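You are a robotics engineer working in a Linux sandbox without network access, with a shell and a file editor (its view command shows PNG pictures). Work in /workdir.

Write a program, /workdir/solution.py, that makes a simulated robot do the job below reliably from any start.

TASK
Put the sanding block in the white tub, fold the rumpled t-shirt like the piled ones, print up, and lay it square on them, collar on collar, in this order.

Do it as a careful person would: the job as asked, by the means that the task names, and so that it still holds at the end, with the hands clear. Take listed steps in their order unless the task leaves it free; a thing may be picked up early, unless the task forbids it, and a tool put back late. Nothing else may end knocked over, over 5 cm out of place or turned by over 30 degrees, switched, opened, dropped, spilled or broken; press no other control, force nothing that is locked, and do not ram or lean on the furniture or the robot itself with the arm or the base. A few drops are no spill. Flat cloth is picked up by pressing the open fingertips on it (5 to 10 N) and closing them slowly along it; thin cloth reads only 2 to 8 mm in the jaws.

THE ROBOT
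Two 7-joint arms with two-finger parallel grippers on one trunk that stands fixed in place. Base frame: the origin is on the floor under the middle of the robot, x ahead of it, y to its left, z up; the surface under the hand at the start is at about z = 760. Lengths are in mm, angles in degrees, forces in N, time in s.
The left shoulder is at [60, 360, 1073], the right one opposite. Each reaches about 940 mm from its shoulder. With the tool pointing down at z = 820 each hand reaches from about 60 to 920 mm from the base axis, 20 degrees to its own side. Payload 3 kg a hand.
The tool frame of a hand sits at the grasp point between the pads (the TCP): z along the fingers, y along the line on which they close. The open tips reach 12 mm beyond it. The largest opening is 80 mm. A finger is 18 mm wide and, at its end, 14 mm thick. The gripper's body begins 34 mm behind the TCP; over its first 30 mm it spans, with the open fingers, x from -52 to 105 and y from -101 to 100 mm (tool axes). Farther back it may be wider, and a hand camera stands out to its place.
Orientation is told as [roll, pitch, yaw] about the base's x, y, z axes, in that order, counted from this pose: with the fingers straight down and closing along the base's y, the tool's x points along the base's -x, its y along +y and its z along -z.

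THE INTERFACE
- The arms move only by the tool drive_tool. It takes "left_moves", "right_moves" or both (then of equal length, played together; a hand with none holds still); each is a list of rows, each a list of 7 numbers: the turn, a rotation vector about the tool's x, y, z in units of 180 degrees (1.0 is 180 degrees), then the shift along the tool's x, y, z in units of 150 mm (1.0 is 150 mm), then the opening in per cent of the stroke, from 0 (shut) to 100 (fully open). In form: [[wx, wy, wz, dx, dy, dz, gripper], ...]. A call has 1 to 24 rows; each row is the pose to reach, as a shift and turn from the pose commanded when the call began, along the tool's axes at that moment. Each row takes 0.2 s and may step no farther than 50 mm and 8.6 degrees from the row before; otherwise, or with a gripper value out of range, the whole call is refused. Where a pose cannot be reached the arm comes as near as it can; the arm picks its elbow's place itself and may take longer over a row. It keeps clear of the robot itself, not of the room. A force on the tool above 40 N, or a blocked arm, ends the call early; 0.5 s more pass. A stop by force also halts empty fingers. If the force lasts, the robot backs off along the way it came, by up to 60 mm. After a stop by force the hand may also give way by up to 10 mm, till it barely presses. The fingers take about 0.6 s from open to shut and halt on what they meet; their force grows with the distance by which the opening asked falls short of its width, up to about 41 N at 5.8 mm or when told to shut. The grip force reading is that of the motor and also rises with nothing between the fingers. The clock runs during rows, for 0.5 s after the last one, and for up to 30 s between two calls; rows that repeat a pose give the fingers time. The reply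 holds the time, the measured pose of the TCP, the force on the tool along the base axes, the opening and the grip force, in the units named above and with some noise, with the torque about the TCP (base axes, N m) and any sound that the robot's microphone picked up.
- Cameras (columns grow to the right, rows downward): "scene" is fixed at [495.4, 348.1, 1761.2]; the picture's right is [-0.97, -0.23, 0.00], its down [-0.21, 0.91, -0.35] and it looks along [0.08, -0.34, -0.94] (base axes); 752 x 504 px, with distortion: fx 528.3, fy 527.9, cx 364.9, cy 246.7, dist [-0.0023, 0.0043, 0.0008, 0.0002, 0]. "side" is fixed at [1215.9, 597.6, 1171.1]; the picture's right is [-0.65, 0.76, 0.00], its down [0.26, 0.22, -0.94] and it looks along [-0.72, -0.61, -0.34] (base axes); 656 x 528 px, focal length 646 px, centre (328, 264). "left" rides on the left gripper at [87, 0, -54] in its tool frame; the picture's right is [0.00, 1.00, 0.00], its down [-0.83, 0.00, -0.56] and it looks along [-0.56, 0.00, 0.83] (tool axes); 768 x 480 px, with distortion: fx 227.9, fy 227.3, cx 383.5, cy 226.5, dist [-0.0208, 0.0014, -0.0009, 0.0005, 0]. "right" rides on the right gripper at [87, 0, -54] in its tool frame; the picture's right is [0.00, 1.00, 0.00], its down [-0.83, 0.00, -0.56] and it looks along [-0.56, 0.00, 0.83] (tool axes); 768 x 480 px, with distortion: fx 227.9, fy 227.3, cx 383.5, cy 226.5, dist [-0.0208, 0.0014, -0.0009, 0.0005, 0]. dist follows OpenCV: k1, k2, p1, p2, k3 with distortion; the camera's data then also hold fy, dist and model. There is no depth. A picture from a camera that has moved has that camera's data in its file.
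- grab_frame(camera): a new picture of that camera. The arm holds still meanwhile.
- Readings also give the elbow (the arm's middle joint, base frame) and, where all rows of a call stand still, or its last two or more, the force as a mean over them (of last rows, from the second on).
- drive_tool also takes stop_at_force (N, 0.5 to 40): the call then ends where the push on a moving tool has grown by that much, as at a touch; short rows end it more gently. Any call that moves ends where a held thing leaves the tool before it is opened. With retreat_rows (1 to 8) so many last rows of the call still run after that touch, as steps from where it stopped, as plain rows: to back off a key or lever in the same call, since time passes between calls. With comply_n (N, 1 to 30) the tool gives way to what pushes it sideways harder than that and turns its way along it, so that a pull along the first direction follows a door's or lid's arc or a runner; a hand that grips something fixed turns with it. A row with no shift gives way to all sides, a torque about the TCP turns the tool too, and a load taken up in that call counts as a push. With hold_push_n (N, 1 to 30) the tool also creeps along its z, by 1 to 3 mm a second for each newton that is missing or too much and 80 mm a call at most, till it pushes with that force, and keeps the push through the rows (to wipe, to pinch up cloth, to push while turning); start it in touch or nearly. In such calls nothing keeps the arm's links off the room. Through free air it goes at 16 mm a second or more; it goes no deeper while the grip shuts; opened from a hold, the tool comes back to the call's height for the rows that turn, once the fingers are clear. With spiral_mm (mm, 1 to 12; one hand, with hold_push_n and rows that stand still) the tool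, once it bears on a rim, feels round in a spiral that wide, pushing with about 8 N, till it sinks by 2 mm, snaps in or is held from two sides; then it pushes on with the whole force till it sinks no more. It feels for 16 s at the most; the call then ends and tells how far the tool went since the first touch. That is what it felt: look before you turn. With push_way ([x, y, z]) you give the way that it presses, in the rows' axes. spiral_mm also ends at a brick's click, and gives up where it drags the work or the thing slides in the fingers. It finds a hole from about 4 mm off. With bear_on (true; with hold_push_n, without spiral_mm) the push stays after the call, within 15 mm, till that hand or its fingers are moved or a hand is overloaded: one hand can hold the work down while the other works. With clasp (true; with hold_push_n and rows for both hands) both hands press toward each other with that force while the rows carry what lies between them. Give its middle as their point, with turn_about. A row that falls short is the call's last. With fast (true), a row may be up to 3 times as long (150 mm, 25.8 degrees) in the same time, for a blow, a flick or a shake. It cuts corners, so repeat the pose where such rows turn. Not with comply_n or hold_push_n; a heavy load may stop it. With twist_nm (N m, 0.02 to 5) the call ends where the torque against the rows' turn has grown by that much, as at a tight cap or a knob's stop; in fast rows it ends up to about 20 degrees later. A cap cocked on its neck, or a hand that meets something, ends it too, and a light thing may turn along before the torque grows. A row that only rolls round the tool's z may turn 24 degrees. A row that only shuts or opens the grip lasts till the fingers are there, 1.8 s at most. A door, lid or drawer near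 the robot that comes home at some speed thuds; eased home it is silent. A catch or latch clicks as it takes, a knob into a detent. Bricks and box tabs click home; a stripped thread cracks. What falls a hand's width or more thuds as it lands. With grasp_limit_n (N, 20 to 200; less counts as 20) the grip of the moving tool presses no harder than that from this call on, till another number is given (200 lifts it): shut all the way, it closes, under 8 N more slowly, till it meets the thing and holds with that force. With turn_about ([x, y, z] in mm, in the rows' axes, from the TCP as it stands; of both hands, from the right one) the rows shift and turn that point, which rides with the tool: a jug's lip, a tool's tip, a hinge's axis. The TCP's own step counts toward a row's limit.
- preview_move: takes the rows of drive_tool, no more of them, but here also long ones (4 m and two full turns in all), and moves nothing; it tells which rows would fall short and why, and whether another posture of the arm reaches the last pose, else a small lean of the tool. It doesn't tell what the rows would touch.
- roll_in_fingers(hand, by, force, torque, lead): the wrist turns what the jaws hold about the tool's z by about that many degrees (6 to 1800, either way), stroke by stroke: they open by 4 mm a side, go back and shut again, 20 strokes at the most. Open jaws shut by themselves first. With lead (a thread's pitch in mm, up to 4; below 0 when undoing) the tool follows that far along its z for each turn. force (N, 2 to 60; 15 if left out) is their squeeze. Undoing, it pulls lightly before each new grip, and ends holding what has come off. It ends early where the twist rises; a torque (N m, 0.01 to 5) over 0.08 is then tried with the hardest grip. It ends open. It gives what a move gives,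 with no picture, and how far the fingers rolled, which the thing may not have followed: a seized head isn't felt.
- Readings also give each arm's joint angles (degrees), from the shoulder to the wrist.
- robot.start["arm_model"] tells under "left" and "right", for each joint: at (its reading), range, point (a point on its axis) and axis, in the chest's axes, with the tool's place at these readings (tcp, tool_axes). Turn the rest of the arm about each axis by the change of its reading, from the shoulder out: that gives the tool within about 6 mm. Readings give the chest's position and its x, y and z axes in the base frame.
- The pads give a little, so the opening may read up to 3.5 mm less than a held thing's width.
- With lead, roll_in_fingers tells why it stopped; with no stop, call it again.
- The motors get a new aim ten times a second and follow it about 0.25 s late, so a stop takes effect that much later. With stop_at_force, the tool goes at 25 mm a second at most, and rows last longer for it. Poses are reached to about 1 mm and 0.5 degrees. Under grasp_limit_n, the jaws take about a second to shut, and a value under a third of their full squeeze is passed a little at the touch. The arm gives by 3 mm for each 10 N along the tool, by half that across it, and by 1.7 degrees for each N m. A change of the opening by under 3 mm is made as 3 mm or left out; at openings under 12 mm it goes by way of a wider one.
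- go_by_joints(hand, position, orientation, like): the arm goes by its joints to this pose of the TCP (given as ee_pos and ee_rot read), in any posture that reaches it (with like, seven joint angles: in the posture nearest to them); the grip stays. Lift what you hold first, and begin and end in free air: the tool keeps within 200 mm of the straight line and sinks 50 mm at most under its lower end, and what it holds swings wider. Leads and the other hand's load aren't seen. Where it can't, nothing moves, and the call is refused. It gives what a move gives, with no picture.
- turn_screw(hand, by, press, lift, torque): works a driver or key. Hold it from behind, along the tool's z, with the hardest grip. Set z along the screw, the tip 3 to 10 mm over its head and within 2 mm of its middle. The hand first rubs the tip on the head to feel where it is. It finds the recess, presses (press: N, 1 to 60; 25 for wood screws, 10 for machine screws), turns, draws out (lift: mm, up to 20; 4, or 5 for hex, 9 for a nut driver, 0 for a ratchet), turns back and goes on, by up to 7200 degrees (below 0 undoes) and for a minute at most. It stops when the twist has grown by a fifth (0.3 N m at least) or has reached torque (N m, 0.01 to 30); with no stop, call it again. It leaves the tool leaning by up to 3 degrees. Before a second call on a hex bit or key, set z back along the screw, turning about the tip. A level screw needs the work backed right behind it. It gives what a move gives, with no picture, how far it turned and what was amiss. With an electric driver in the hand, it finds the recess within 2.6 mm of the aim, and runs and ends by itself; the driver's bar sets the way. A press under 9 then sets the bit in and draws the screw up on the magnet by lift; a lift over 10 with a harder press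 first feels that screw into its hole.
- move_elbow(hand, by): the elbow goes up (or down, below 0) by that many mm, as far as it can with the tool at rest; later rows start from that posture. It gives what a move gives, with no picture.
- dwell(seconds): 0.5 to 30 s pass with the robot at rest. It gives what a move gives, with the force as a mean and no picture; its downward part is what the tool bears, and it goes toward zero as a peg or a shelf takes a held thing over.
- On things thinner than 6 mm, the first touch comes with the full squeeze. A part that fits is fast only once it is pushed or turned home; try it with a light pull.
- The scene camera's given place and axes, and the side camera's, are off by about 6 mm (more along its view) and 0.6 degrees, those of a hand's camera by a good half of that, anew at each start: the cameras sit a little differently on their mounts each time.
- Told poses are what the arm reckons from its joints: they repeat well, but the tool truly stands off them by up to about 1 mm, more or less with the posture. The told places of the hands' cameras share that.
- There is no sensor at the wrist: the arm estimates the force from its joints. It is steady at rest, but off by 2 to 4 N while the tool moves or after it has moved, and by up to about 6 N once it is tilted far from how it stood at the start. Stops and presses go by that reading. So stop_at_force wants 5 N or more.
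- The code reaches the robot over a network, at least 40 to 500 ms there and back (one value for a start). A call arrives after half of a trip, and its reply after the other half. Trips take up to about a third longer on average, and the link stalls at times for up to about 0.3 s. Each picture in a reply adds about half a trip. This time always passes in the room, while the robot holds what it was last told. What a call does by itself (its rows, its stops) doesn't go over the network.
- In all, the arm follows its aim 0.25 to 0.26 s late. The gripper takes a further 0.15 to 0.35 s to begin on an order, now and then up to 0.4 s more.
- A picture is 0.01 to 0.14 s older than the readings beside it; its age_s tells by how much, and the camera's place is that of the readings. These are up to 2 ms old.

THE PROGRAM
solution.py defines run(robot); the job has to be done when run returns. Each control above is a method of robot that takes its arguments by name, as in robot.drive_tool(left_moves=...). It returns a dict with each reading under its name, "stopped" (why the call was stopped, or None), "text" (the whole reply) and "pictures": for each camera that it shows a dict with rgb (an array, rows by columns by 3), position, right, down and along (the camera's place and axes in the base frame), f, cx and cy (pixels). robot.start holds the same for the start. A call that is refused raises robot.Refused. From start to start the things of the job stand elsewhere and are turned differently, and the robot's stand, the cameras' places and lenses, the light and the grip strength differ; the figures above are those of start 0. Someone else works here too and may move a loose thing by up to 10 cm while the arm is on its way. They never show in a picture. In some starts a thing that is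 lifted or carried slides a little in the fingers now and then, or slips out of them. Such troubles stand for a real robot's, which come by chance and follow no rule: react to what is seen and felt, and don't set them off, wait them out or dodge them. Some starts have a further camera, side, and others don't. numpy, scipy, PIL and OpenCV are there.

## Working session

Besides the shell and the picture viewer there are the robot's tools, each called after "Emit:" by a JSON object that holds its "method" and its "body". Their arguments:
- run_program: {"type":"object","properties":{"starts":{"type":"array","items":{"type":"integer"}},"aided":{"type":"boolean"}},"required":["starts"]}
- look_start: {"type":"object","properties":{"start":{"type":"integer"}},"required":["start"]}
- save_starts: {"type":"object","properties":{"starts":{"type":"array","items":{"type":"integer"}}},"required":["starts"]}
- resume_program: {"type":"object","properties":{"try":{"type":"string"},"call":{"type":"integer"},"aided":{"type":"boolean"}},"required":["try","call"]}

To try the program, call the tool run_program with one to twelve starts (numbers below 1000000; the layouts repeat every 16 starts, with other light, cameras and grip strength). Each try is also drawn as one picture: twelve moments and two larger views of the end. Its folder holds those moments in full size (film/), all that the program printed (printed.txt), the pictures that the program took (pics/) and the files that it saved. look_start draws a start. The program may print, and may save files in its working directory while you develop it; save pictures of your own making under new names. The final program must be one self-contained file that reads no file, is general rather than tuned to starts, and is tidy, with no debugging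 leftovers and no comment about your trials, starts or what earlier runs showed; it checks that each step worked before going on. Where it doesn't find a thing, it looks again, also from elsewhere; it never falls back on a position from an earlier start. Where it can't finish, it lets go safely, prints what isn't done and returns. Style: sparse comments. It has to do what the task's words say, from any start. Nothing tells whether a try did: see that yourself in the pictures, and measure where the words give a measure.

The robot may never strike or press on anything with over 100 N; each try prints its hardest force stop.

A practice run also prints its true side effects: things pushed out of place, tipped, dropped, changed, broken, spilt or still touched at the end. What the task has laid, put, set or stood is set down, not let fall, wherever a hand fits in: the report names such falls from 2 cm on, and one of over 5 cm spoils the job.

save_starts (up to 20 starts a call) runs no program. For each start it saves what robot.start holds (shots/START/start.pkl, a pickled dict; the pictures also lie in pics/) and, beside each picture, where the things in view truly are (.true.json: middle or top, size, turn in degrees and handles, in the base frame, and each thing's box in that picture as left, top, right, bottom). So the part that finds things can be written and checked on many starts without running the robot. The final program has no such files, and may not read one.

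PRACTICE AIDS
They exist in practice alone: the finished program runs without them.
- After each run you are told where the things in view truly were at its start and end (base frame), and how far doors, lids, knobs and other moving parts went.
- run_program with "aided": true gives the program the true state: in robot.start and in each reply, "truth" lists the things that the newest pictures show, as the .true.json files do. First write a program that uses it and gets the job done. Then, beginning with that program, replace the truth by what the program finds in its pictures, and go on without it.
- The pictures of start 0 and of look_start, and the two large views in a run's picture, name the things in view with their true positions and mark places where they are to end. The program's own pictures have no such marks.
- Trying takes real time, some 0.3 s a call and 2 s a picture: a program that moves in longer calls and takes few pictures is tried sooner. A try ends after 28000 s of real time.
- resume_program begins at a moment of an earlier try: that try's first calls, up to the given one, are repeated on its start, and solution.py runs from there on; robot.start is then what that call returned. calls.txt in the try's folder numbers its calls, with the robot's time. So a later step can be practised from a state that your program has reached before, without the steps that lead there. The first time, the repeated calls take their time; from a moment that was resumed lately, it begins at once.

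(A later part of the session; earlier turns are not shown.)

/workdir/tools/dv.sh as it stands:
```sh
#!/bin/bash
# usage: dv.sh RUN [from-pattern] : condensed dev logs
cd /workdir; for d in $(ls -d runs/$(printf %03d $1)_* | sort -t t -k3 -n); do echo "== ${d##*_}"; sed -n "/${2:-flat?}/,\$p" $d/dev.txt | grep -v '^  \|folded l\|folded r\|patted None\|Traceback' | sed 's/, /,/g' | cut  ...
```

Emit:
{"method": "run_program", "body": {"starts": [1,2,6,9,12,13], "aided": true}}

```text
start 1: the program ran to its end; ended at 293 s after 138 calls; force stops 0; side effects: none; picture: runs/037_start1/film.png
truly, at the start (base frame, mm): sanding block middle [600.0, -246.0, 774.0], turned 151.0 degrees; shirt tub top [741.0, 289.0, 764.0], turned -89.0 degrees; yellow t-shirt middle [514.0, -12.0, 792.0], its own corners (two of the hem, then the upper outer ends) [[436.0, -5.0, 761.0], [508.0, -8.0, 761.0], [548.0, -118.0, 761.0], [472.0, 72.0, 761.0]], the middle of its top edge [594.0, -47.0, 765.0], 21% lying open; folded yellow t-shirt middle [466.0, 380.0, 800.0], turned -90.0 degrees; folded yellow t-shirt middle [465.0, 371.0, 779.0], turned -92.0 degrees; shirt pile board middle [465.0, 375.0, 764.0], turned -91.0 degrees; white tub middle [741.0, 289.0, 800.0], turned -89.0 degrees; drying box door middle [851.0, -176.0, 887.0], turned to 0.0 degrees (shut 0.0, open 110.0); drying box knob middle [844.0, -354.0, 840.0], turned to -35.0 degrees (shut -35.0, open 35.0); paint cup middle [770.0, 500.0, 790.0], turned -90.0 degrees
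truly, at the end (base frame, mm): sanding block middle [749.0, 298.0, 778.0], turned 1.0 degrees; shirt tub top [741.0, 289.0, 764.0], turned -89.0 degrees; yellow t-shirt middle [451.0, 385.0, 822.0], its own corners (two of the hem, then the upper outer ends) [[530.0, 449.0, 815.0], [526.0, 319.0, 823.0], [487.0, 321.0, 831.0], [476.0, 429.0, 823.0]], the middle of its top edge [581.0, 380.0, 812.0], 30% lying open; folded yellow t-shirt middle [466.0, 380.0, 800.0], turned -90.0 degrees; folded yellow t-shirt middle [465.0, 371.0, 779.0], turned -92.0 degrees; shirt pile board middle [465.0, 375.0, 764.0], turned -91.0 degrees; white tub middle [741.0, 289.0, 800.0], turned -89.0 degrees; paint cup middle [770.0, 500.0, 790.0], turned -90.0 degrees
truly, parts that move: drying box door turns from 0 (shut) to 110 (open) degrees: 0 at the start, 0 to 0 on the way, 0 at the end; drying box knob turns from -35 (shut) to 35 (open) degrees: -35 at the start, -35 to -35 on the way, -35 at the end; press screw turns from 0 (shut) to 1620 (open) degrees: 0 at the start, 0 to 0 on the way, 0 at the end; press ram slides from 0 (shut) to 36 (open) mm: 0 at the start, 0 to 0 on the way, 0 at the end; kitchen scale tare button slides from 0 (shut) to 2 (open) mm: -0 at the start, -0 to -0 on the way, -0 at the end; press plate slides from 0 (shut) to 14 (open) mm: -0 at the start, -0 to -0 on the way, -0 at the end

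start 2: the program ran to its end; ended at 290 s after 137 calls; force stops 0; side effects: none; picture: runs/037_start2/film.png
truly, at the start (base frame, mm): sanding block middle [482.0, -246.0, 774.0], turned -100.0 degrees; shirt tub top [663.0, 292.0, 764.0], turned -92.0 degrees; yellow t-shirt middle [377.0, 70.0, 792.0], its own corners (two of the hem, then the upper outer ends) [[298.0, 68.0, 761.0], [371.0, 74.0, 761.0], [423.0, -30.0, 761.0], [325.0, 149.0, 761.0]], the middle of its top edge [460.0, 45.0, 765.0], 21% lying open; folded yellow t-shirt middle [369.0, 390.0, 800.0], turned -89.0 degrees; white tub middle [663.0, 292.0, 800.0], turned -92.0 degrees; folded yellow t-shirt middle [369.0, 382.0, 779.0], turned -92.0 degrees; drying box door middle [751.0, -176.0, 887.0], turned to 0.0 degrees (shut 0.0, open 110.0); shirt pile board middle [368.0, 385.0, 764.0], turned -91.0 degrees; paint cup middle [670.0, 500.0, 790.0], turned -90.0 degrees; drying box knob middle [744.0, -354.0, 840.0], turned to -35.0 degrees (shut -35.0, open 35.0); bead jar lid middle [820.0, 510.0, 847.0], turned -90.0 degrees
truly, at the end (base frame, mm): sanding block middle [690.0, 294.0, 778.0], turned 0.0 degrees; shirt tub top [663.0, 292.0, 764.0], turned -92.0 degrees; yellow t-shirt middle [357.0, 392.0, 823.0], its own corners (two of the hem, then the upper outer ends) [[423.0, 440.0, 816.0], [432.0, 307.0, 812.0], [434.0, 324.0, 823.0], [375.0, 453.0, 828.0]], the middle of its top edge [489.0, 399.0, 809.0], 32% lying open; folded yellow t-shirt middle [369.0, 390.0, 800.0], turned -89.0 degrees; folded yellow t-shirt middle [369.0, 382.0, 779.0], turned -92.0 degrees; shirt pile board middle [368.0, 385.0, 764.0], turned -91.0 degrees; drying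 box plug middle [670.0, -548.0, 920.0], turned 180.0 degrees; white tub middle [663.0, 292.0, 800.0], turned -92.0 degrees; paint cup middle [670.0, 500.0, 790.0], turned -90.0 degrees
truly, parts that move: drying box door turns from 0 (shut) to 110 (open) degrees: 0 at the start, 0 to 0 on the way, 0 at the end; drying box knob turns from -35 (shut) to 35 (open) degrees: -35 at the start, -35 to -35 on the way, -35 at the end; press screw turns from 0 (shut) to 1620 (open) degrees: 0 at the start, 0 to 0 on the way, 0 at the end; kitchen scale tare button slides from 0 (shut) to 2 (open) mm: -0 at the start, -0 to -0 on the way, -0 at the end; press ram slides from 0 (shut) to 36 (open) mm: 0 at the start, 0 to 0 on the way, 0 at the end; press plate slides from 0 (shut) to 14 (open) mm: -0 at the start, -0 to -0 on the way, -0 at the end; drying box fan turns from 0 (shut) to 360 (open) degrees: 0 at the start, 0 to 0 on the way, 0 at the end

start 6: the program ran to its end; ended at 200 s after 98 calls; force stops 0; side effects: none; picture: runs/037_start6/film.png
truly, at the start (base frame, mm): sanding block middle [525.0, -351.0, 774.0], turned 147.0 degrees; shirt tub top [660.0, 198.0, 764.0], turned -87.0 degrees; yellow t-shirt middle [342.0, -136.0, 792.0], its own corners (two of the hem, then the upper outer ends) [[263.0, -139.0, 761.0], [335.0, -132.0, 761.0], [390.0, -235.0, 761.0], [289.0, -58.0, 761.0]], the middle of its top edge [425.0, -160.0, 765.0], 21% lying open; drying box door middle [751.0, -276.0, 887.0], turned to 0.0 degrees (shut 0.0, open 110.0); white tub middle [660.0, 198.0, 800.0], turned -87.0 degrees; press screw middle [970.0, 120.0, 963.0], turned to 0.0 degrees (shut 0.0, open 1620.0); drying box knob middle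 [744.0, -454.0, 840.0], turned to -35.0 degrees (shut -35.0, open 35.0); bead jar lid middle [820.0, 410.0, 847.0], turned -90.0 degrees; paint cup middle [670.0, 400.0, 790.0], turned -90.0 degrees; bead jar middle [820.0, 410.0, 805.0], turned -90.0 degrees; press ram middle [970.0, 100.0, 861.0], slid to 0.0 (shut 0.0, open 36.0); drying box plug middle [670.0, -648.0, 920.0], turned -180.0 degrees; press plate middle [970.0, 100.0, 829.0], slid to -0.0 (shut 0.0, open 14.0); folded yellow t-shirt middle [369.0, 170.0, 800.0], turned -87.0 degrees; kitchen scale tare button middle [909.0, 325.0, 779.0], slid to -0.0 (shut 0.0, open 2.0); folded yellow t-shirt middle [370.0, 163.0, 779.0], turned -90.0 degrees
truly, at the end (base frame, mm): sanding block middle [686.0, 202.0, 778.0], turned -172.0 degrees; shirt tub top [660.0, 198.0, 764.0], turned -87.0 degrees; yellow t-shirt middle [408.0, -228.0, 767.0], its own corners (two of the hem, then the upper outer ends) [[634.0, -173.0, 776.0], [613.0, -258.0, 775.0], [286.0, -309.0, 781.0], [307.0, -197.0, 787.0]], the middle of its top edge [214.0, -239.0, 762.0], 53% lying open; drying box door middle [751.0, -276.0, 887.0], turned to 0.0 degrees (shut 0.0, open 110.0); folded yellow t-shirt middle [370.0, 163.0, 779.0], turned -90.0 degrees; folded yellow t-shirt middle [369.0, 170.0, 800.0], turned -87.0 degrees; shirt pile board middle [368.0, 165.0, 764.0], turned -88.0 degrees; drying box knob middle [744.0, -454.0, 840.0], turned to -35.0 degrees (shut -35.0, open 35.0)
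truly, parts that move: drying box door turns from 0 (shut) to 110 (open) degrees: 0 at the start, 0 to 0 on the way, 0 at the end; press screw turns from 0 (shut) to 1620 (open) degrees: 0 at the start, 0 to 0 on the way, 0 at the end; drying box knob turns from -35 (shut) to 35 (open) degrees: -35 at the start, -35 to -35 on the way, -35 at the end; press ram slides from 0 (shut) to 36 (open) mm: 0 at the start, 0 to 0 on the way, 0 at the end; press plate slides from 0 (shut) to 14 (open) mm: -0 at the start, -0 to -0 on the way, -0 at the end; kitchen scale tare button slides from 0 (shut) to 2 (open) mm: -0 at the start, -0 to -0 on the way, -0 at the end
shirt: a move was stopped: a hand fell short of its goal
FAILED Trouble('a move was stopped: a hand fell short of its goal')

start 9: the program ran to its end; ended at 327 s after 144 calls; force stops 0; side effects: none; picture: runs/037_start9/film.png
truly, at the start (base frame, mm): sanding block middle [620.0, -261.0, 774.0], turned -91.0 degrees; shirt tub top [758.0, 199.0, 764.0], turned -89.0 degrees; yellow t-shirt middle [433.0, -14.0, 792.0], its own corners (two of the hem, then the upper outer ends) [[354.0, -15.0, 761.0], [427.0, -10.0, 761.0], [479.0, -114.0, 761.0], [382.0, 65.0, 761.0]], the middle of its top edge [516.0, -40.0, 765.0], 20% lying open; folded yellow t-shirt middle [474.0, 224.0, 800.0], turned -88.0 degrees; white tub middle [758.0, 199.0, 800.0], turned -89.0 degrees; folded yellow t-shirt middle [473.0, 216.0, 779.0], turned -90.0 degrees; shirt pile board middle [472.0, 219.0, 764.0], turned -89.0 degrees; paint cup middle [770.0, 400.0, 790.0], turned -90.0 degrees; bead jar lid middle [920.0, 410.0, 847.0], turned -90.0 degrees; glue bowl middle [770.0, 515.0, 780.0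], turned -90.0 degrees; bead jar middle [920.0, 410.0, 805.0], turned -90.0 degrees; drying box door middle [851.0, -276.0, 887.0], turned to 0.0 degrees (shut 0.0, open 110.0)
truly, at the end (base frame, mm): sanding block middle [783.0, 205.0, 778.0], turned 5.0 degrees; shirt tub top [758.0, 199.0, 764.0], turned -89.0 degrees; yellow t-shirt middle [469.0, 232.0, 822.0], its own corners (two of the hem, then the upper outer ends) [[561.0, 315.0, 812.0], [542.0, 174.0, 814.0], [506.0, 155.0, 821.0], [477.0, 283.0, 828.0]], the middle of its top edge [593.0, 244.0, 802.0], 30% lying open; folded yellow t-shirt middle [474.0, 224.0, 800.0], turned -88.0 degrees; folded yellow t-shirt middle [473.0, 216.0, 779.0], turned -90.0 degrees; shirt pile board middle [472.0, 219.0, 764.0], turned -89.0 degrees; white tub middle [758.0, 199.0, 800.0], turned -89.0 degrees; paint cup middle [770.0, 400.0, 790.0], turned -90.0 degrees
truly, parts that move: drying box door turns from 0 (shut) to 110 (open) degrees: 0 at the start, 0 to 0 on the way, 0 at the end; drying box knob turns from -35 (shut) to 35 (open) degrees: -35 at the start, -35 to -35 on the way, -35 at the end; press screw turns from 0 (shut) to 1620 (open) degrees: 0 at the start, 0 to 0 on the way, 0 at the end; kitchen scale tare button slides from 0 (shut) to 2 (open) mm: -0 at the start, -0 to -0 on the way, -0 at the end; press ram slides from 0 (shut) to 36 (open) mm: 0 at the start, 0 to 0 on the way, 0 at the end; press plate slides from 0 (shut) to 14 (open) mm: -0 at the start, -0 to -0 on the way, -0 at the end; drying box fan turns from 0 (shut) to 360 (open) degrees: 0 at the start, 0 to 0 on the way, 0 at the end

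start 12: the program ran to its end; ended at 288 s after 131 calls; force stops 0; side effects: none; picture: runs/037_start12/film.png
truly, at the start (base frame, mm): sanding block middle [651.0, -205.0, 774.0], turned -5.0 degrees; shirt tub top [853.0, 301.0, 764.0], turned -91.0 degrees; yellow t-shirt middle [544.0, 43.0, 792.0], its own corners (two of the hem, then the upper outer ends) [[465.0, 36.0, 761.0], [537.0, 47.0, 761.0], [597.0, -53.0, 761.0], [486.0, 118.0, 761.0]], the middle of its top edge [628.0, 24.0, 765.0], 20% lying open; folded yellow t-shirt middle [563.0, 344.0, 800.0], turned -88.0 degrees; folded yellow t-shirt middle [563.0, 336.0, 779.0], turned -90.0 degrees; shirt pile board middle [562.0, 339.0, 764.0], turned -89.0 degrees; drying box plug middle [870.0, -548.0, 920.0], turned 180.0 degrees; drying box door middle [951.0, -176.0, 887.0], turned to 0.0 degrees (shut 0.0, open 110.0); drying box knob middle [944.0, -354.0, 840.0], turned to -35.0 degrees (shut -35.0, open 35.0); white tub middle [853.0, 301.0, 800.0], turned -91.0 degrees
truly, at the end (base frame, mm): sanding block middle [883.0, 303.0, 778.0], turned 1.0 degrees; shirt tub top [853.0, 301.0, 764.0], turned -91.0 degrees; yellow t-shirt middle [551.0, 340.0, 822.0], its own corners (two of the hem, then the upper outer ends) [[634.0, 425.0, 815.0], [616.0, 281.0, 821.0], [581.0, 294.0, 826.0], [571.0, 373.0, 822.0]], the middle of its top edge [681.0, 348.0, 810.0], 31% lying open; folded yellow t-shirt middle [563.0, 344.0, 800.0], turned -88.0 degrees; folded yellow t-shirt middle [563.0, 336.0, 779.0], turned -90.0 degrees; shirt pile board middle [562.0, 339.0, 764.0], turned -89.0 degrees; white tub middle [853.0, 301.0, 800.0], turned -91.0 degrees
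truly, parts that move: drying box door turns from 0 (shut) to 110 (open) degrees: 0 at the start, 0 to 0 on the way, 0 at the end; drying box knob turns from -35 (shut) to 35 (open) degrees: -35 at the start, -35 to -35 on the way, -35 at the end; press screw turns from 0 (shut) to 1620 (open) degrees: 0 at the start, 0 to 0 on the way, 0 at the end; press ram slides from 0 (shut) to 36 (open) mm: 0 at the start, 0 to 0 on the way, 0 at the end; press plate slides from 0 (shut) to 14 (open) mm: -0 at the start, -0 to -0 on the way, -0 at the end

start 13: the program ran to its end; ended at 255 s after 135 calls; force stops 0; side effects: none; picture: runs/037_start13/film.png
truly, at the start (base frame, mm): sanding block middle [696.0, -160.0, 774.0], turned 127.0 degrees; shirt tub top [845.0, 305.0, 764.0], turned -90.0 degrees; yellow t-shirt middle [543.0, 49.0, 792.0], its own corners (two of the hem, then the upper outer ends) [[469.0, 21.0, 761.0], [536.0, 50.0, 761.0], [619.0, -31.0, 761.0], [468.0, 107.0, 761.0]], the middle of its top edge [630.0, 52.0, 765.0], 20% lying open; folded yellow t-shirt middle [567.0, 382.0, 800.0], turned -87.0 degrees; folded yellow t-shirt middle [568.0, 375.0, 779.0], turned -89.0 degrees; shirt pile board middle [566.0, 377.0, 764.0], turned -88.0 degrees; drying box door middle [951.0, -176.0, 887.0], turned to 0.0 degrees (shut 0.0, open 110.0); drying box knob middle [944.0, -354.0, 840.0], turned to -35.0 degrees (shut -35.0, open 35.0)
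truly, at the end (base frame, mm): sanding block middle [870.0, 311.0, 778.0], turned 179.0 degrees; shirt tub top [845.0, 305.0, 764.0], turned -90.0 degrees; yellow t-shirt middle [538.0, 389.0, 821.0], its own corners (two of the hem, then the upper outer ends) [[578.0, 489.0, 771.0], [609.0, 341.0, 817.0], [561.0, 359.0, 829.0], [556.0, 391.0, 820.0]], the middle of its top edge [672.0, 396.0, 812.0], 32% lying open; folded yellow t-shirt middle [567.0, 382.0, 800.0], turned -87.0 degrees; folded yellow t-shirt middle [568.0, 375.0, 779.0], turned -89.0 degrees; shirt pile board middle [566.0, 377.0, 764.0], turned -88.0 degrees; white tub middle [845.0, 305.0, 800.0], turned -90.0 degrees; paint cup middle [870.0, 500.0, 790.0], turned -90.0 degrees
truly, parts that move: drying box door turns from 0 (shut) to 110 (open) degrees: 0 at the start, 0 to 0 on the way, 0 at the end; drying box knob turns from -35 (shut) to 35 (open) degrees: -35 at the start, -35 to -35 on the way, -35 at the end; kitchen scale tare button slides from 0 (shut) to 2 (open) mm: -0 at the start, -0 to -0 on the way, -0 at the end; press plate slides from 0 (shut) to 14 (open) mm: -0 at the start, -0 to -0 on the way, -0 at the end; press screw turns from 0 (shut) to 1620 (open) degrees: 0 at the start, 0 to 0 on the way, 0 at the end
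```

```bash
cd /workdir; tools/dv.sh 37 "edge" 200 | grep -v "pinched\|shift\|laid\|\] pile"; grep -h "SHORT" runs/037*/dev.txt | cut -c1-400; python3 tools/fin.py 37 1,2,9,12,13
```

```text
== start1
[127] edge [153,158,160,161,161,162,162,163,163,164,163,163,176,181,183,186,186,185,175,130] [432,0]
[155] edge [97,99,100,99,101,102,104,103,104,104,103,103,102,100,99,98,98,99,99,98] [431,-2]
[155] edge [151,150,151,151,152,152,155,155,156,159,161,194,194,211,209,206,198,189,151,100] [431,-2]
[182] edge [85,86,86,85,86,88,89,89,90,90,89,88,88,87,88,90,91,91,92,92] [429,1]
{l 44>0} [228] packet 203 223 [[89,89,88,87,88,88,89,89,90],[99,99,96,94,93,93,92,93,93]]
TRUE {'corners':[[504,-217,778],[511,-27,776],[322,-37,762],[324,-215,773]],'top_z':813,'own_corners':[[313,-102,765],[306,-160,765],[396,-195,772],[412,-81,776]],'neck':[310,-124,762]}
match 0.98 [292] on pile [-20,8,0] [121,103]
TRUE {'corners':[[579,304,821],[569,469,811],[359,477,818],[357,294,828]],'top_z':844,'own_corners':[[530,449,815],[526,319,823],[487,321,831],[476,429,823]],'neck':[581,380,812]}
== start2
[111] edge [152,154,154,155,155,156,156,156,155,157,157,160,183,185,189,191,190,188,168,121] [431,0]
{l 43>10} [137] edge [98,98,97,99,99,100,100,102,101,101,101,98,96,95,95,95,92,92,90,87] [430,-3]
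[137] edge [148,149,151,151,152,152,154,155,155,157,160,180,195,205,205,199,192,186,151,103] [430,-3]
[174] edge [76,76,77,83,86,90,92,95,97,97,96,96,97,97,95,96,96,96,95,91] [429,-1]
{l 94>0} [221] packet 193 231 [[90,92,92,93,93,93,94,94,92],[101,100,100,98,97,95,92,92,90]]
TRUE {'corners':[[411,-23,788],[218,-28,768],[188,-168,761],[413,-213,779]],'top_z':810,'own_corners':[[229,-80,768],[228,-166,788],[263,-176,770],[314,-57,771]],'neck':[203,-115,762]}
match 0.99 [290] on pile [-26,12,3] [123,103]
TRUE {'corners':[[484,313,817],[474,488,810],[260,480,834],[266,296,823]],'top_z':842,'own_corners':[[423,440,816],[432,307,812],[434,324,823],[375,453,828]],'neck':[489,399,809]}
== start6
[126] edge [158,162,162,163,162,162,162,163,164,164,164,164,187,188,192,193,191,185,166,114] [424,0]
[152] edge [97,99,100,99,99,99,99,99,101,102,102,103,102,102,102,103,104,103,102,97] [422,-5]
[152] edge [142,140,142,142,142,143,145,146,147,150,176,185,196,210,210,205,194,164,127,72] [422,-5]
[184] edge [87,87,87,87,87,87,88,88,88,88,89,88,86,85,86,86,85,84,81,76] [422,-5]
{m5} SHORT [[367.0,-168.0,910.0,4.0,0.0,-0.0,72.0],[384.0,-415.0,1130.0,-0.0,-0.0,-0.0,80.0]] ['left hand out of reach,approached as far as the arm can: row 2 (row 2: the arm would meet the other arm;
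TROUBLE a move was stopped: a hand fell short of its goal
<run_path>.Trouble: a move was stopped: a hand fell short of its goal

== start9
[145] edge [152,153,155,155,156,156,156,156,155,155,155,172,184,190,191,185,177,168,138,94] [417,0]
[171] edge [98,98,99,99,99,100,100,103,103,103,102,102,100,98,103,103,97,96,94,88] [416,-3]
[171] edge [142,144,144,145,145,144,146,146,147,151,155,178,186,184,180,175,173,165,110,62] [416,-3]
{r 41>0} [203] edge [80,80,81,83,85,84,86,86,85,85,83,83,82,82,82,83,83,83,82,70] [415,2]
{l 43>0} [262] packet 193 217 [[89,87,86,86,86,83,83,83,82],[93,94,92,92,95,93,91,94,94]]
TRUE {'corners':[[532,-292,782],[526,-119,780],[323,-121,774],[330,-282,767]],'top_z':807,'own_corners':[[319,-163,764],[341,-240,768],[423,-275,780],[438,-157,770]],'neck':[322,-195,762]}
match 0.99 [326] on pile [-28,14,3] [121,107]
TRUE {'corners':[[590,156,813],[582,322,814],[368,310,823],[374,137,821]],'top_z':842,'own_corners':[[561,315,812],[542,174,814],[506,155,821],[477,283,828]],'neck':[593,244,802]}
== start12
[115] edge [158,158,155,157,157,156,156,157,157,159,160,164,184,185,189,189,184,182,162,115] [416,0]
[147] edge [102,102,103,103,103,102,102,102,101,99,96,96,94,91,93,93,92,92,90,89] [410,-7]
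[147] edge [142,143,145,145,146,146,148,149,151,151,156,192,205,203,199,195,194,176,134,91] [410,-7]
[177] edge [80,79,77,79,80,82,82,83,83,83,84,82,85,85,83,86,86,86,87,85] [411,0]
[221] packet 189 223 [[90,90,88,86,85,83,84,84,84],[93,94,94,94,95,95,93,92,94]]
TRUE {'corners':[[607,-196,774],[592,-16,782],[408,-22,770],[397,-186,765]],'top_z':805,'own_corners':[[401,-91,764],[414,-162,784],[503,-152,776],[504,-90,771]],'neck':[392,-107,762]}
match 0.99 [286] on pile [-26,6,3] [120,99]
TRUE {'corners':[[680,269,818],[671,428,812],[449,424,821],[460,250,824]],'top_z':842,'own_corners':[[634,425,815],[616,281,821],[581,294,826],[571,373,822]],'neck':[681,348,810]}
== start13
[108] edge [144,148,148,147,148,149,149,148,147,148,145,148,169,174,181,181,178,165,142,109] [414,-1]
[135] edge [88,87,88,87,90,90,90,90,89,90,89,88,87,88,85,86,86,85,82,81] [411,-5]
[135] edge [155,156,157,158,159,159,158,159,160,159,160,201,202,209,209,204,189,160,116,67] [411,-5]
{l 25>0} [162] edge [94,96,96,98,98,97,98,97,97,97,96,95,95,95,96,96,95,96,96,67] [410,0]
{l 38>0} [199] packet 192 220 [[103,103,103,103,102,99,101,101,98],[84,82,82,82,82,81,80,79,78]]
TRUE {'corners':[[609,-194,782],[601,-10,772],[420,-20,762],[407,-201,768]],'top_z':819,'own_corners':[[462,-78,799],[420,-140,767],[512,-139,774],[515,-101,770]],'neck':[397,-114,762]}
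match 0.97 [255] on pile [-10,8,3] [133,112]
TRUE {'corners':[[678,318,819],[644,489,816],[438,470,826],[454,292,826]],'top_z':842,'own_corners':[[578,489,771],[609,341,817],[561,359,829],[556,391,820]],'neck':[672,396,812]}
{m5} SHORT [[367.0, -168.0, 910.0, 4.0, 0.0, -0.0, 72.0], [384.0, -415.0, 1130.0, -0.0, -0.0, -0.0, 80.0]] ['left hand out of reach, approached as far as the arm can: row 2 (row 2: the arm would meet the other arm; short by 13.0 mm and 0.0 degrees)']
```

View /workdir/view/a.png

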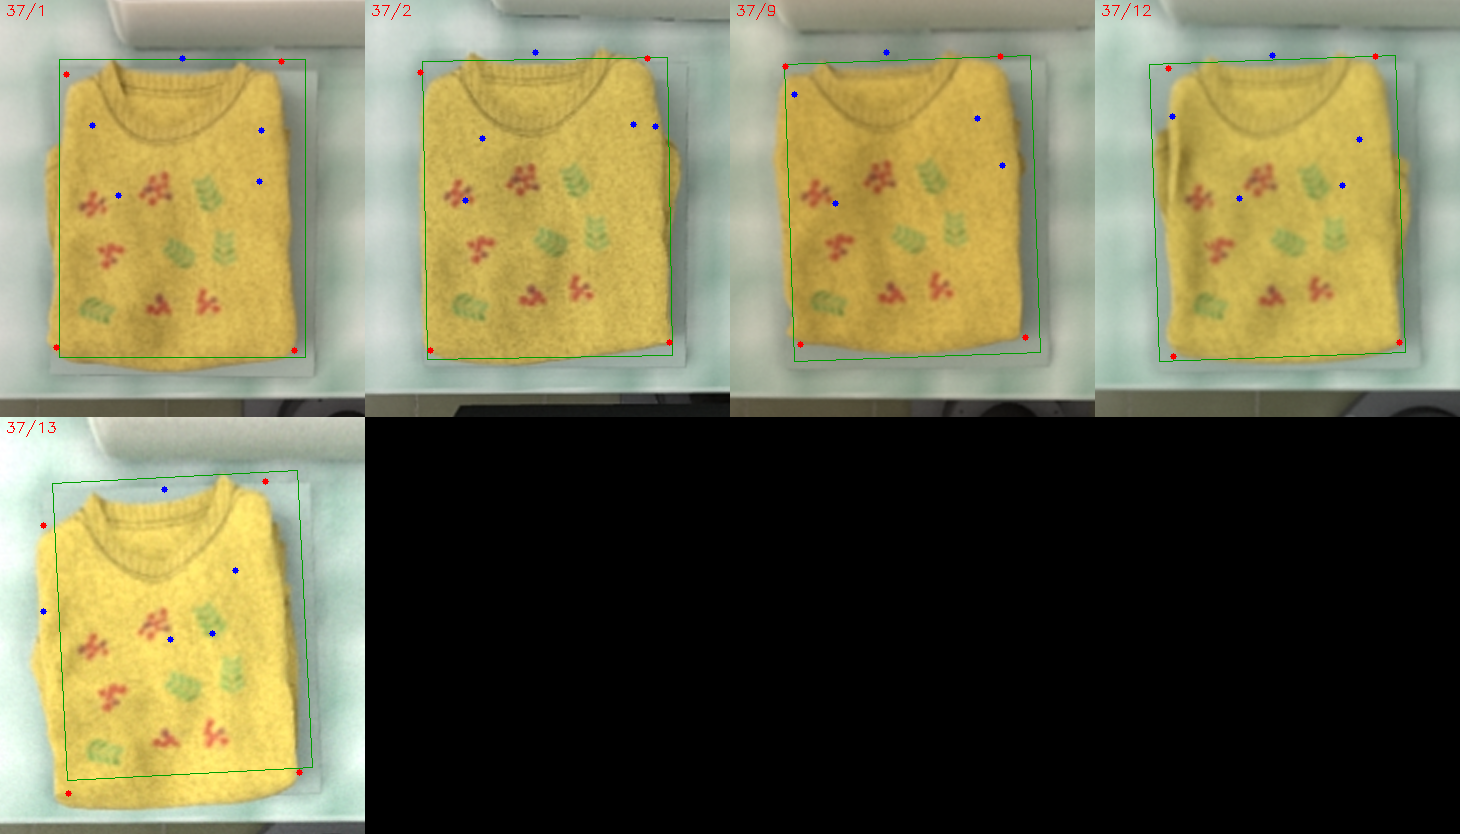

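```bash
cd /workdir; ls; wc -l src/*.py tools/*.py; cat src/a_base.py src/c_arm.py
```

```text
__pycache__
dev
pics
runs
shots
solution.py
src
start0
tools
view
  195 src/a_base.py
  366 src/b_vis.py
   78 src/c_arm.py
  164 src/c_plan.py
  505 src/d_job.py
   50 tools/dev.py
    5 tools/ed.py
   43 tools/fake.py
   19 tools/fin.py
   34 tools/flat.py
   38 tools/kin.py
   27 tools/ov.py
   10 tools/run_full.py
    7 tools/run_stack.py
   17 tools/sheet.py
   24 tools/show.py
   12 tools/show2.py
   10 tools/sides.py
   27 tools/t.py
    9 tools/tr.py
   69 tools/u.py
 1709 total
"""Put the sanding block in the tub, then fold the t-shirt and lay it on the pile.

Lengths are in mm and angles in degrees, in the base frame. The state of a hand is
[x, y, z, yaw, lean about x, lean about y, opening].
"""
import heapq
import itertools
from collections import namedtuple
from contextlib import suppress

import cv2
import numpy as np
from scipy.spatial.transform import Rotation

HANDS = ("left", "right")
SIDE = {"left": 1, "right": -1}
SHOULDER = {h: np.array([60.0, 360.0 * SIDE[h], 1073.0]) for h in HANDS}
DOWN = np.diag([-1.0, 1.0, -1.0])

TABLE = 760.0
TIP = TABLE + 12  # height of the TCP when the fingertips touch the table
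CRUISE = TABLE + 150

BLOCK = (85.0, 55.0, 29.0)
TUB = (300.0, 230.0, 80.0)
PILE = (205.0, 178.0, 51.0)
LEVEL = np.zeros(2)


def log(*words, **options):  #DEV
    with open("dev.txt", "a") as f: print(*words, file=f, **options)  #DEV


class Trouble(Exception):
    """A step did not go as planned; it may be tried again."""


class Blocked(Trouble):
    """A move was not begun because there is no room for it."""


def unit(v):
    return np.asarray(v, float) / max(np.linalg.norm(v), 1e-9)


def way(angle):
    return np.array([np.cos(np.radians(angle)), np.sin(np.radians(angle))])


def angle_of(v):
    return float(np.degrees(np.arctan2(v[1], v[0])))


def across(v):
    return np.array([-v[1], v[0]])


def wrap(angle, period=360.0):
    return (angle + period / 2) % period - period / 2


def gap(a, b):
    return float(np.linalg.norm(np.subtract(a, b)))


def state(xy, z, yaw, opening, lean=(0.0, 0.0)):
    return np.array([xy[0], xy[1], z, yaw, lean[0], lean[1], opening], float)


def changed(s, xy=None, z=None, opening=None, up=0.0):
    s = s.copy()
    s[:2] = s[:2] if xy is None else xy
    s[2] = (s[2] if z is None else z) + up
    s[6] = s[6] if opening is None else opening
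    return s


def leaning(direction, degrees):
    """The lean that swings the fingertips toward a horizontal direction."""
    return -across(unit(direction[:2])) * degrees


def axes(s):
    lean, yaw = (cv2.Rodrigues(np.radians(turn))[0] for turn in ([s[4], s[5], 0.0], [0.0, 0.0, s[3]]))
    return lean @ yaw @ DOWN


def rectangle(centre, yaw, length, width):
    u = way(yaw)
    signs = ((1, 1), (-1, 1), (-1, -1), (1, -1))
    return np.array([centre + a * length / 2 * u + b * width / 2 * across(u) for a, b in signs])


class Frame:
    """Places on a shirt: u runs from the origin against the heading, v across it to the left."""

    def __init__(self, origin, heading):
        self.origin, self.heading = origin, heading
        self.u, self.v = -way(heading), across(way(heading))

    def at(self, u, v):
        return self.origin + u * self.u + v * self.v

    def of(self, points):
        return (points - self.origin) @ self.u, (points - self.origin) @ self.v


def arch(a, b, rise, sway=(0.0, 0.0)):
    """States that lead from a to b over an arch, with an extra lean at its top."""
    top = state((0, 0), rise, 0, 0, sway)
    return [changed(a + (b - a) * (1 - np.cos(t)) / 2 + top * np.sin(t), opening=0) for t in np.linspace(0, np.pi, 11)[1:]]


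def cut(start, legs, step, repeat=True):
    """Cuts legs, each {hand: state}, into rows that are short enough."""
    now = {h: start[h] for leg in legs for h in leg}
    rows = []
    for leg in legs:
        goal = {**now, **leg}
        n = int(repeat or any(gap(goal[h], now[h]) > 2 for h in now))
        for h in now:
            d = goal[h] - now[h]
            n = max(n, int(np.ceil(max(np.linalg.norm(d[:3]) / step, np.linalg.norm(d[3:6]) / 7.5))))
        for k in range(1, n + 1):
            rows.append({h: changed(now[h] + (goal[h] - now[h]) * k / n, opening=goal[h][6]) for h in now})
        now = goal
    return rows


class Arms:
    """Drives the hands through lists of states and keeps the latest readings."""

    def __init__(self, robot):
        self.robot = robot
        self.last = robot.start
        self.at = {h: state((0, 0), 0, 0, self.width(h)) for h in HANDS}
        self.tint = {}
        self.linkage = {h: Linkage(robot.start, h) for h in HANDS}
        self.take(robot.start)

    def take(self, reply):
        self.last = reply
        for h in HANDS:
            turn = Rotation.from_euler("xyz", reply[h + "_ee_rot"], degrees=True)
            up = turn.apply([0.0, 0.0, 1.0])
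            lean = across(unit(up[:2])) * np.degrees(np.arccos(np.clip(up[2], -1, 1)))
            rest = Rotation.from_rotvec([*lean, 0.0], degrees=True).inv() * turn
            old = self.at[h]
            yaw = old[3] + wrap(angle_of(rest.apply([1.0, 0.0, 0.0])) - old[3])
            self.at[h] = np.array([*reply[h + "_ee_pos"], yaw, *lean, old[6]])

    def width(self, h):
        return self.last[h + "_width"]

    def joints(self, h):
        return np.radians(self.last[h + "_joint angles"])

    def swivel(self, h, joints):
        """Swings an elbow toward the posture given, with the hand in place, if the robot finds a way."""
        with suppress(self.robot.Refused):
            self.take(self.robot.go_by_joints(hand=h, position=self.last[h + "_ee_pos"], orientation=self.last[h + "_ee_rot"],
                                              like=np.degrees(joints).tolist()))

    def go(self, *legs, step=45.0, **options):
        """Returns why the robot stopped early, or None."""
        rows = cut(self.at, legs, step)
        for first in range(0, len(rows), 20):
            part = rows[first:first + 20]
            moves = {}
            for h in part[0]:
                p, frame = self.at[h][:3], axes(self.at[h])
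                moves[h + "_moves"] = [
                    [*(Rotation.from_matrix(frame.T @ axes(r[h])).as_rotvec() / np.pi).tolist(),
                     *(frame.T @ (r[h][:3] - p) / 150).tolist(), float(np.clip(r[h][6] / 0.8, 0, 100))]
                    for r in part]
            reply = self.robot.drive_tool(**moves, **options)
            self.at.update(part[-1])
            self.take(reply)
            if reply["stopped"]:
                return reply["stopped"]
            if "hold_push_n" not in options and any(gap(self.at[h][:3], s[:3]) > 20 for h, s in part[-1].items()):
                log("SHORT", [s.round().tolist() for s in part[-1].values()], [l for l in reply["text"].split("\n") if "reach" in l])  #DEV
                return "a hand fell short of its goal"
        return None

    def move(self, *legs, **options):
        stopped = self.go(*legs, **options)
        if stopped:
            raise Trouble(f"a move was stopped: {stopped}")

    def look(self, h):
        picture = self.robot.grab_frame(camera=h)["pictures"][h]
        view = View(picture, self.at[h], self.width(h), self.tint.get(h))
        self.tint[h] = view.tint
        return view


# The arms' joints, followed the way the robot moves them, to foresee where elbows and forearms go.

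RADII = np.array([100] * 2 + [62] * 2 + [58] * 6 + [35] * 4 + [52] * 2 + [50] * 4 + [33] * 3)


class Linkage:
    def __init__(self, start, h):
        model, chest = start["arm_model"][h], np.array(start["chest position"])
        self.home = np.radians(model["at"])
        self.limits = np.radians(model["range"]).T
        self.axis = np.array([unit(a) for a in model["axis"]])
        self.point, self.tcp = np.array(model["point"]) + chest, np.array(model["tcp"]) + chest
        self.tool = Rotation.from_matrix(np.transpose(model["tool_axes"])).as_matrix()

    def pose(self, q):
        """The TCP, the tool's axes, and each joint's axis and a point on it."""
        turn, shift, axis, point = np.eye(3), np.zeros(3), [], []
        for a, p, angle in zip(self.axis, self.point, q - self.home):
            axis.append(turn @ a)
            point.append(turn @ p + shift)
            turn = turn @ cv2.Rodrigues(a * angle)[0]
            shift = point[-1] - turn @ p
        return turn @ self.tcp + shift, turn @ self.tool, np.array(axis), np.array(point)

    def follow(self, q, s, free=1.0):
        """The joints after a short step to a state."""
        goal = axes(s)
        for _ in range(2):
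            tcp, tool, axis, point = self.pose(q)
            jacobian = np.vstack([np.cross(axis, tcp - point).T / 1000, axis.T]) * free
            error = np.r_[(s[:3] - tcp) / 1000, cv2.Rodrigues(goal @ tool.T)[0][:, 0]]
            q = q + jacobian.T @ np.linalg.solve(jacobian @ jacobian.T + 1e-5 * np.eye(6), error)
        return q

    def posture(self, s, roll):
        """The joints for a state, with the elbow up and the upper arm rolled by that much."""
        q, first = self.home.copy(), state(self.tcp, self.tcp[2], 0, 0)
        for k in np.r_[np.linspace(0.1, 1, 10), 1]:
            q[2] = self.home[2] + k * (np.radians(roll) - self.home[2])
            q = self.follow(q, first + k * (s - first), np.arange(7) != 2)
        return q

    def balls(self, q):
        """Centres of the balls, of the RADII, that cover the arm and its hand."""
        tcp, tool, axis, point = self.pose(q)
        shoulder, upper, elbow, wrist = point[[0, 2, 3, 4]]
        fore = axis[4] * np.sign(axis[4] @ (wrist - elbow))
        return np.array([shoulder, shoulder - [0, 0, 130]]
                        + [shoulder + (upper - shoulder) * t for t in (0.4, 0.7)]
                        + [elbow + axis[3] * d for d in (-58, 0, 58)]
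                        + [wrist - fore * d for d in (320, 260, 210)]
                        + [wrist - fore * d + axis[5] * 80 for d in (200, 150, 100, 50)]
                        + [wrist + axis[5] * d for d in (0, 75)]
                        + [tcp - tool[:, 2] * d for d in (130, 180, 230, 260)]
                        + [tcp + tool @ p for p in ((0, 69, -80), (0, -69, -80), (75, 0, -72))])

    def track(self, q, states):
        """The joints at each of these states, from those at the first."""
        track = [q]
        for before, s in zip(states, states[1:]):
            track.append(self.follow(track[-1], s) if gap(before, s) else track[-1])
        return np.array(track)

    def course(self, states, wall, present=None):
        """The posture in which to begin these states (None for the present one), and the balls along them."""
        options = []
        for roll in [None] * (present is not None) + [0, 10, -10, 22, -22, 40, -40]:
            track = self.track(present if roll is None else self.posture(states[0], roll), states)
            balls = np.array([self.balls(q) for q in track])
            beyond = np.degrees(np.maximum(self.limits[0] - track, track - self.limits[1])).max()
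            faults = (np.degrees(np.abs(track)[:, 2].max()) - 28, 3 * (beyond + 4), 3 * (wall + 24 - (balls[..., 1] - RADII).min()))
            cost = np.maximum(faults, 0).sum() + 8 * (roll is not None)
            options.append((cost, None if roll is None else track[0], balls))
            if cost <= 8:
                break
        return min(options, key=lambda o: o[0])[1:]
```

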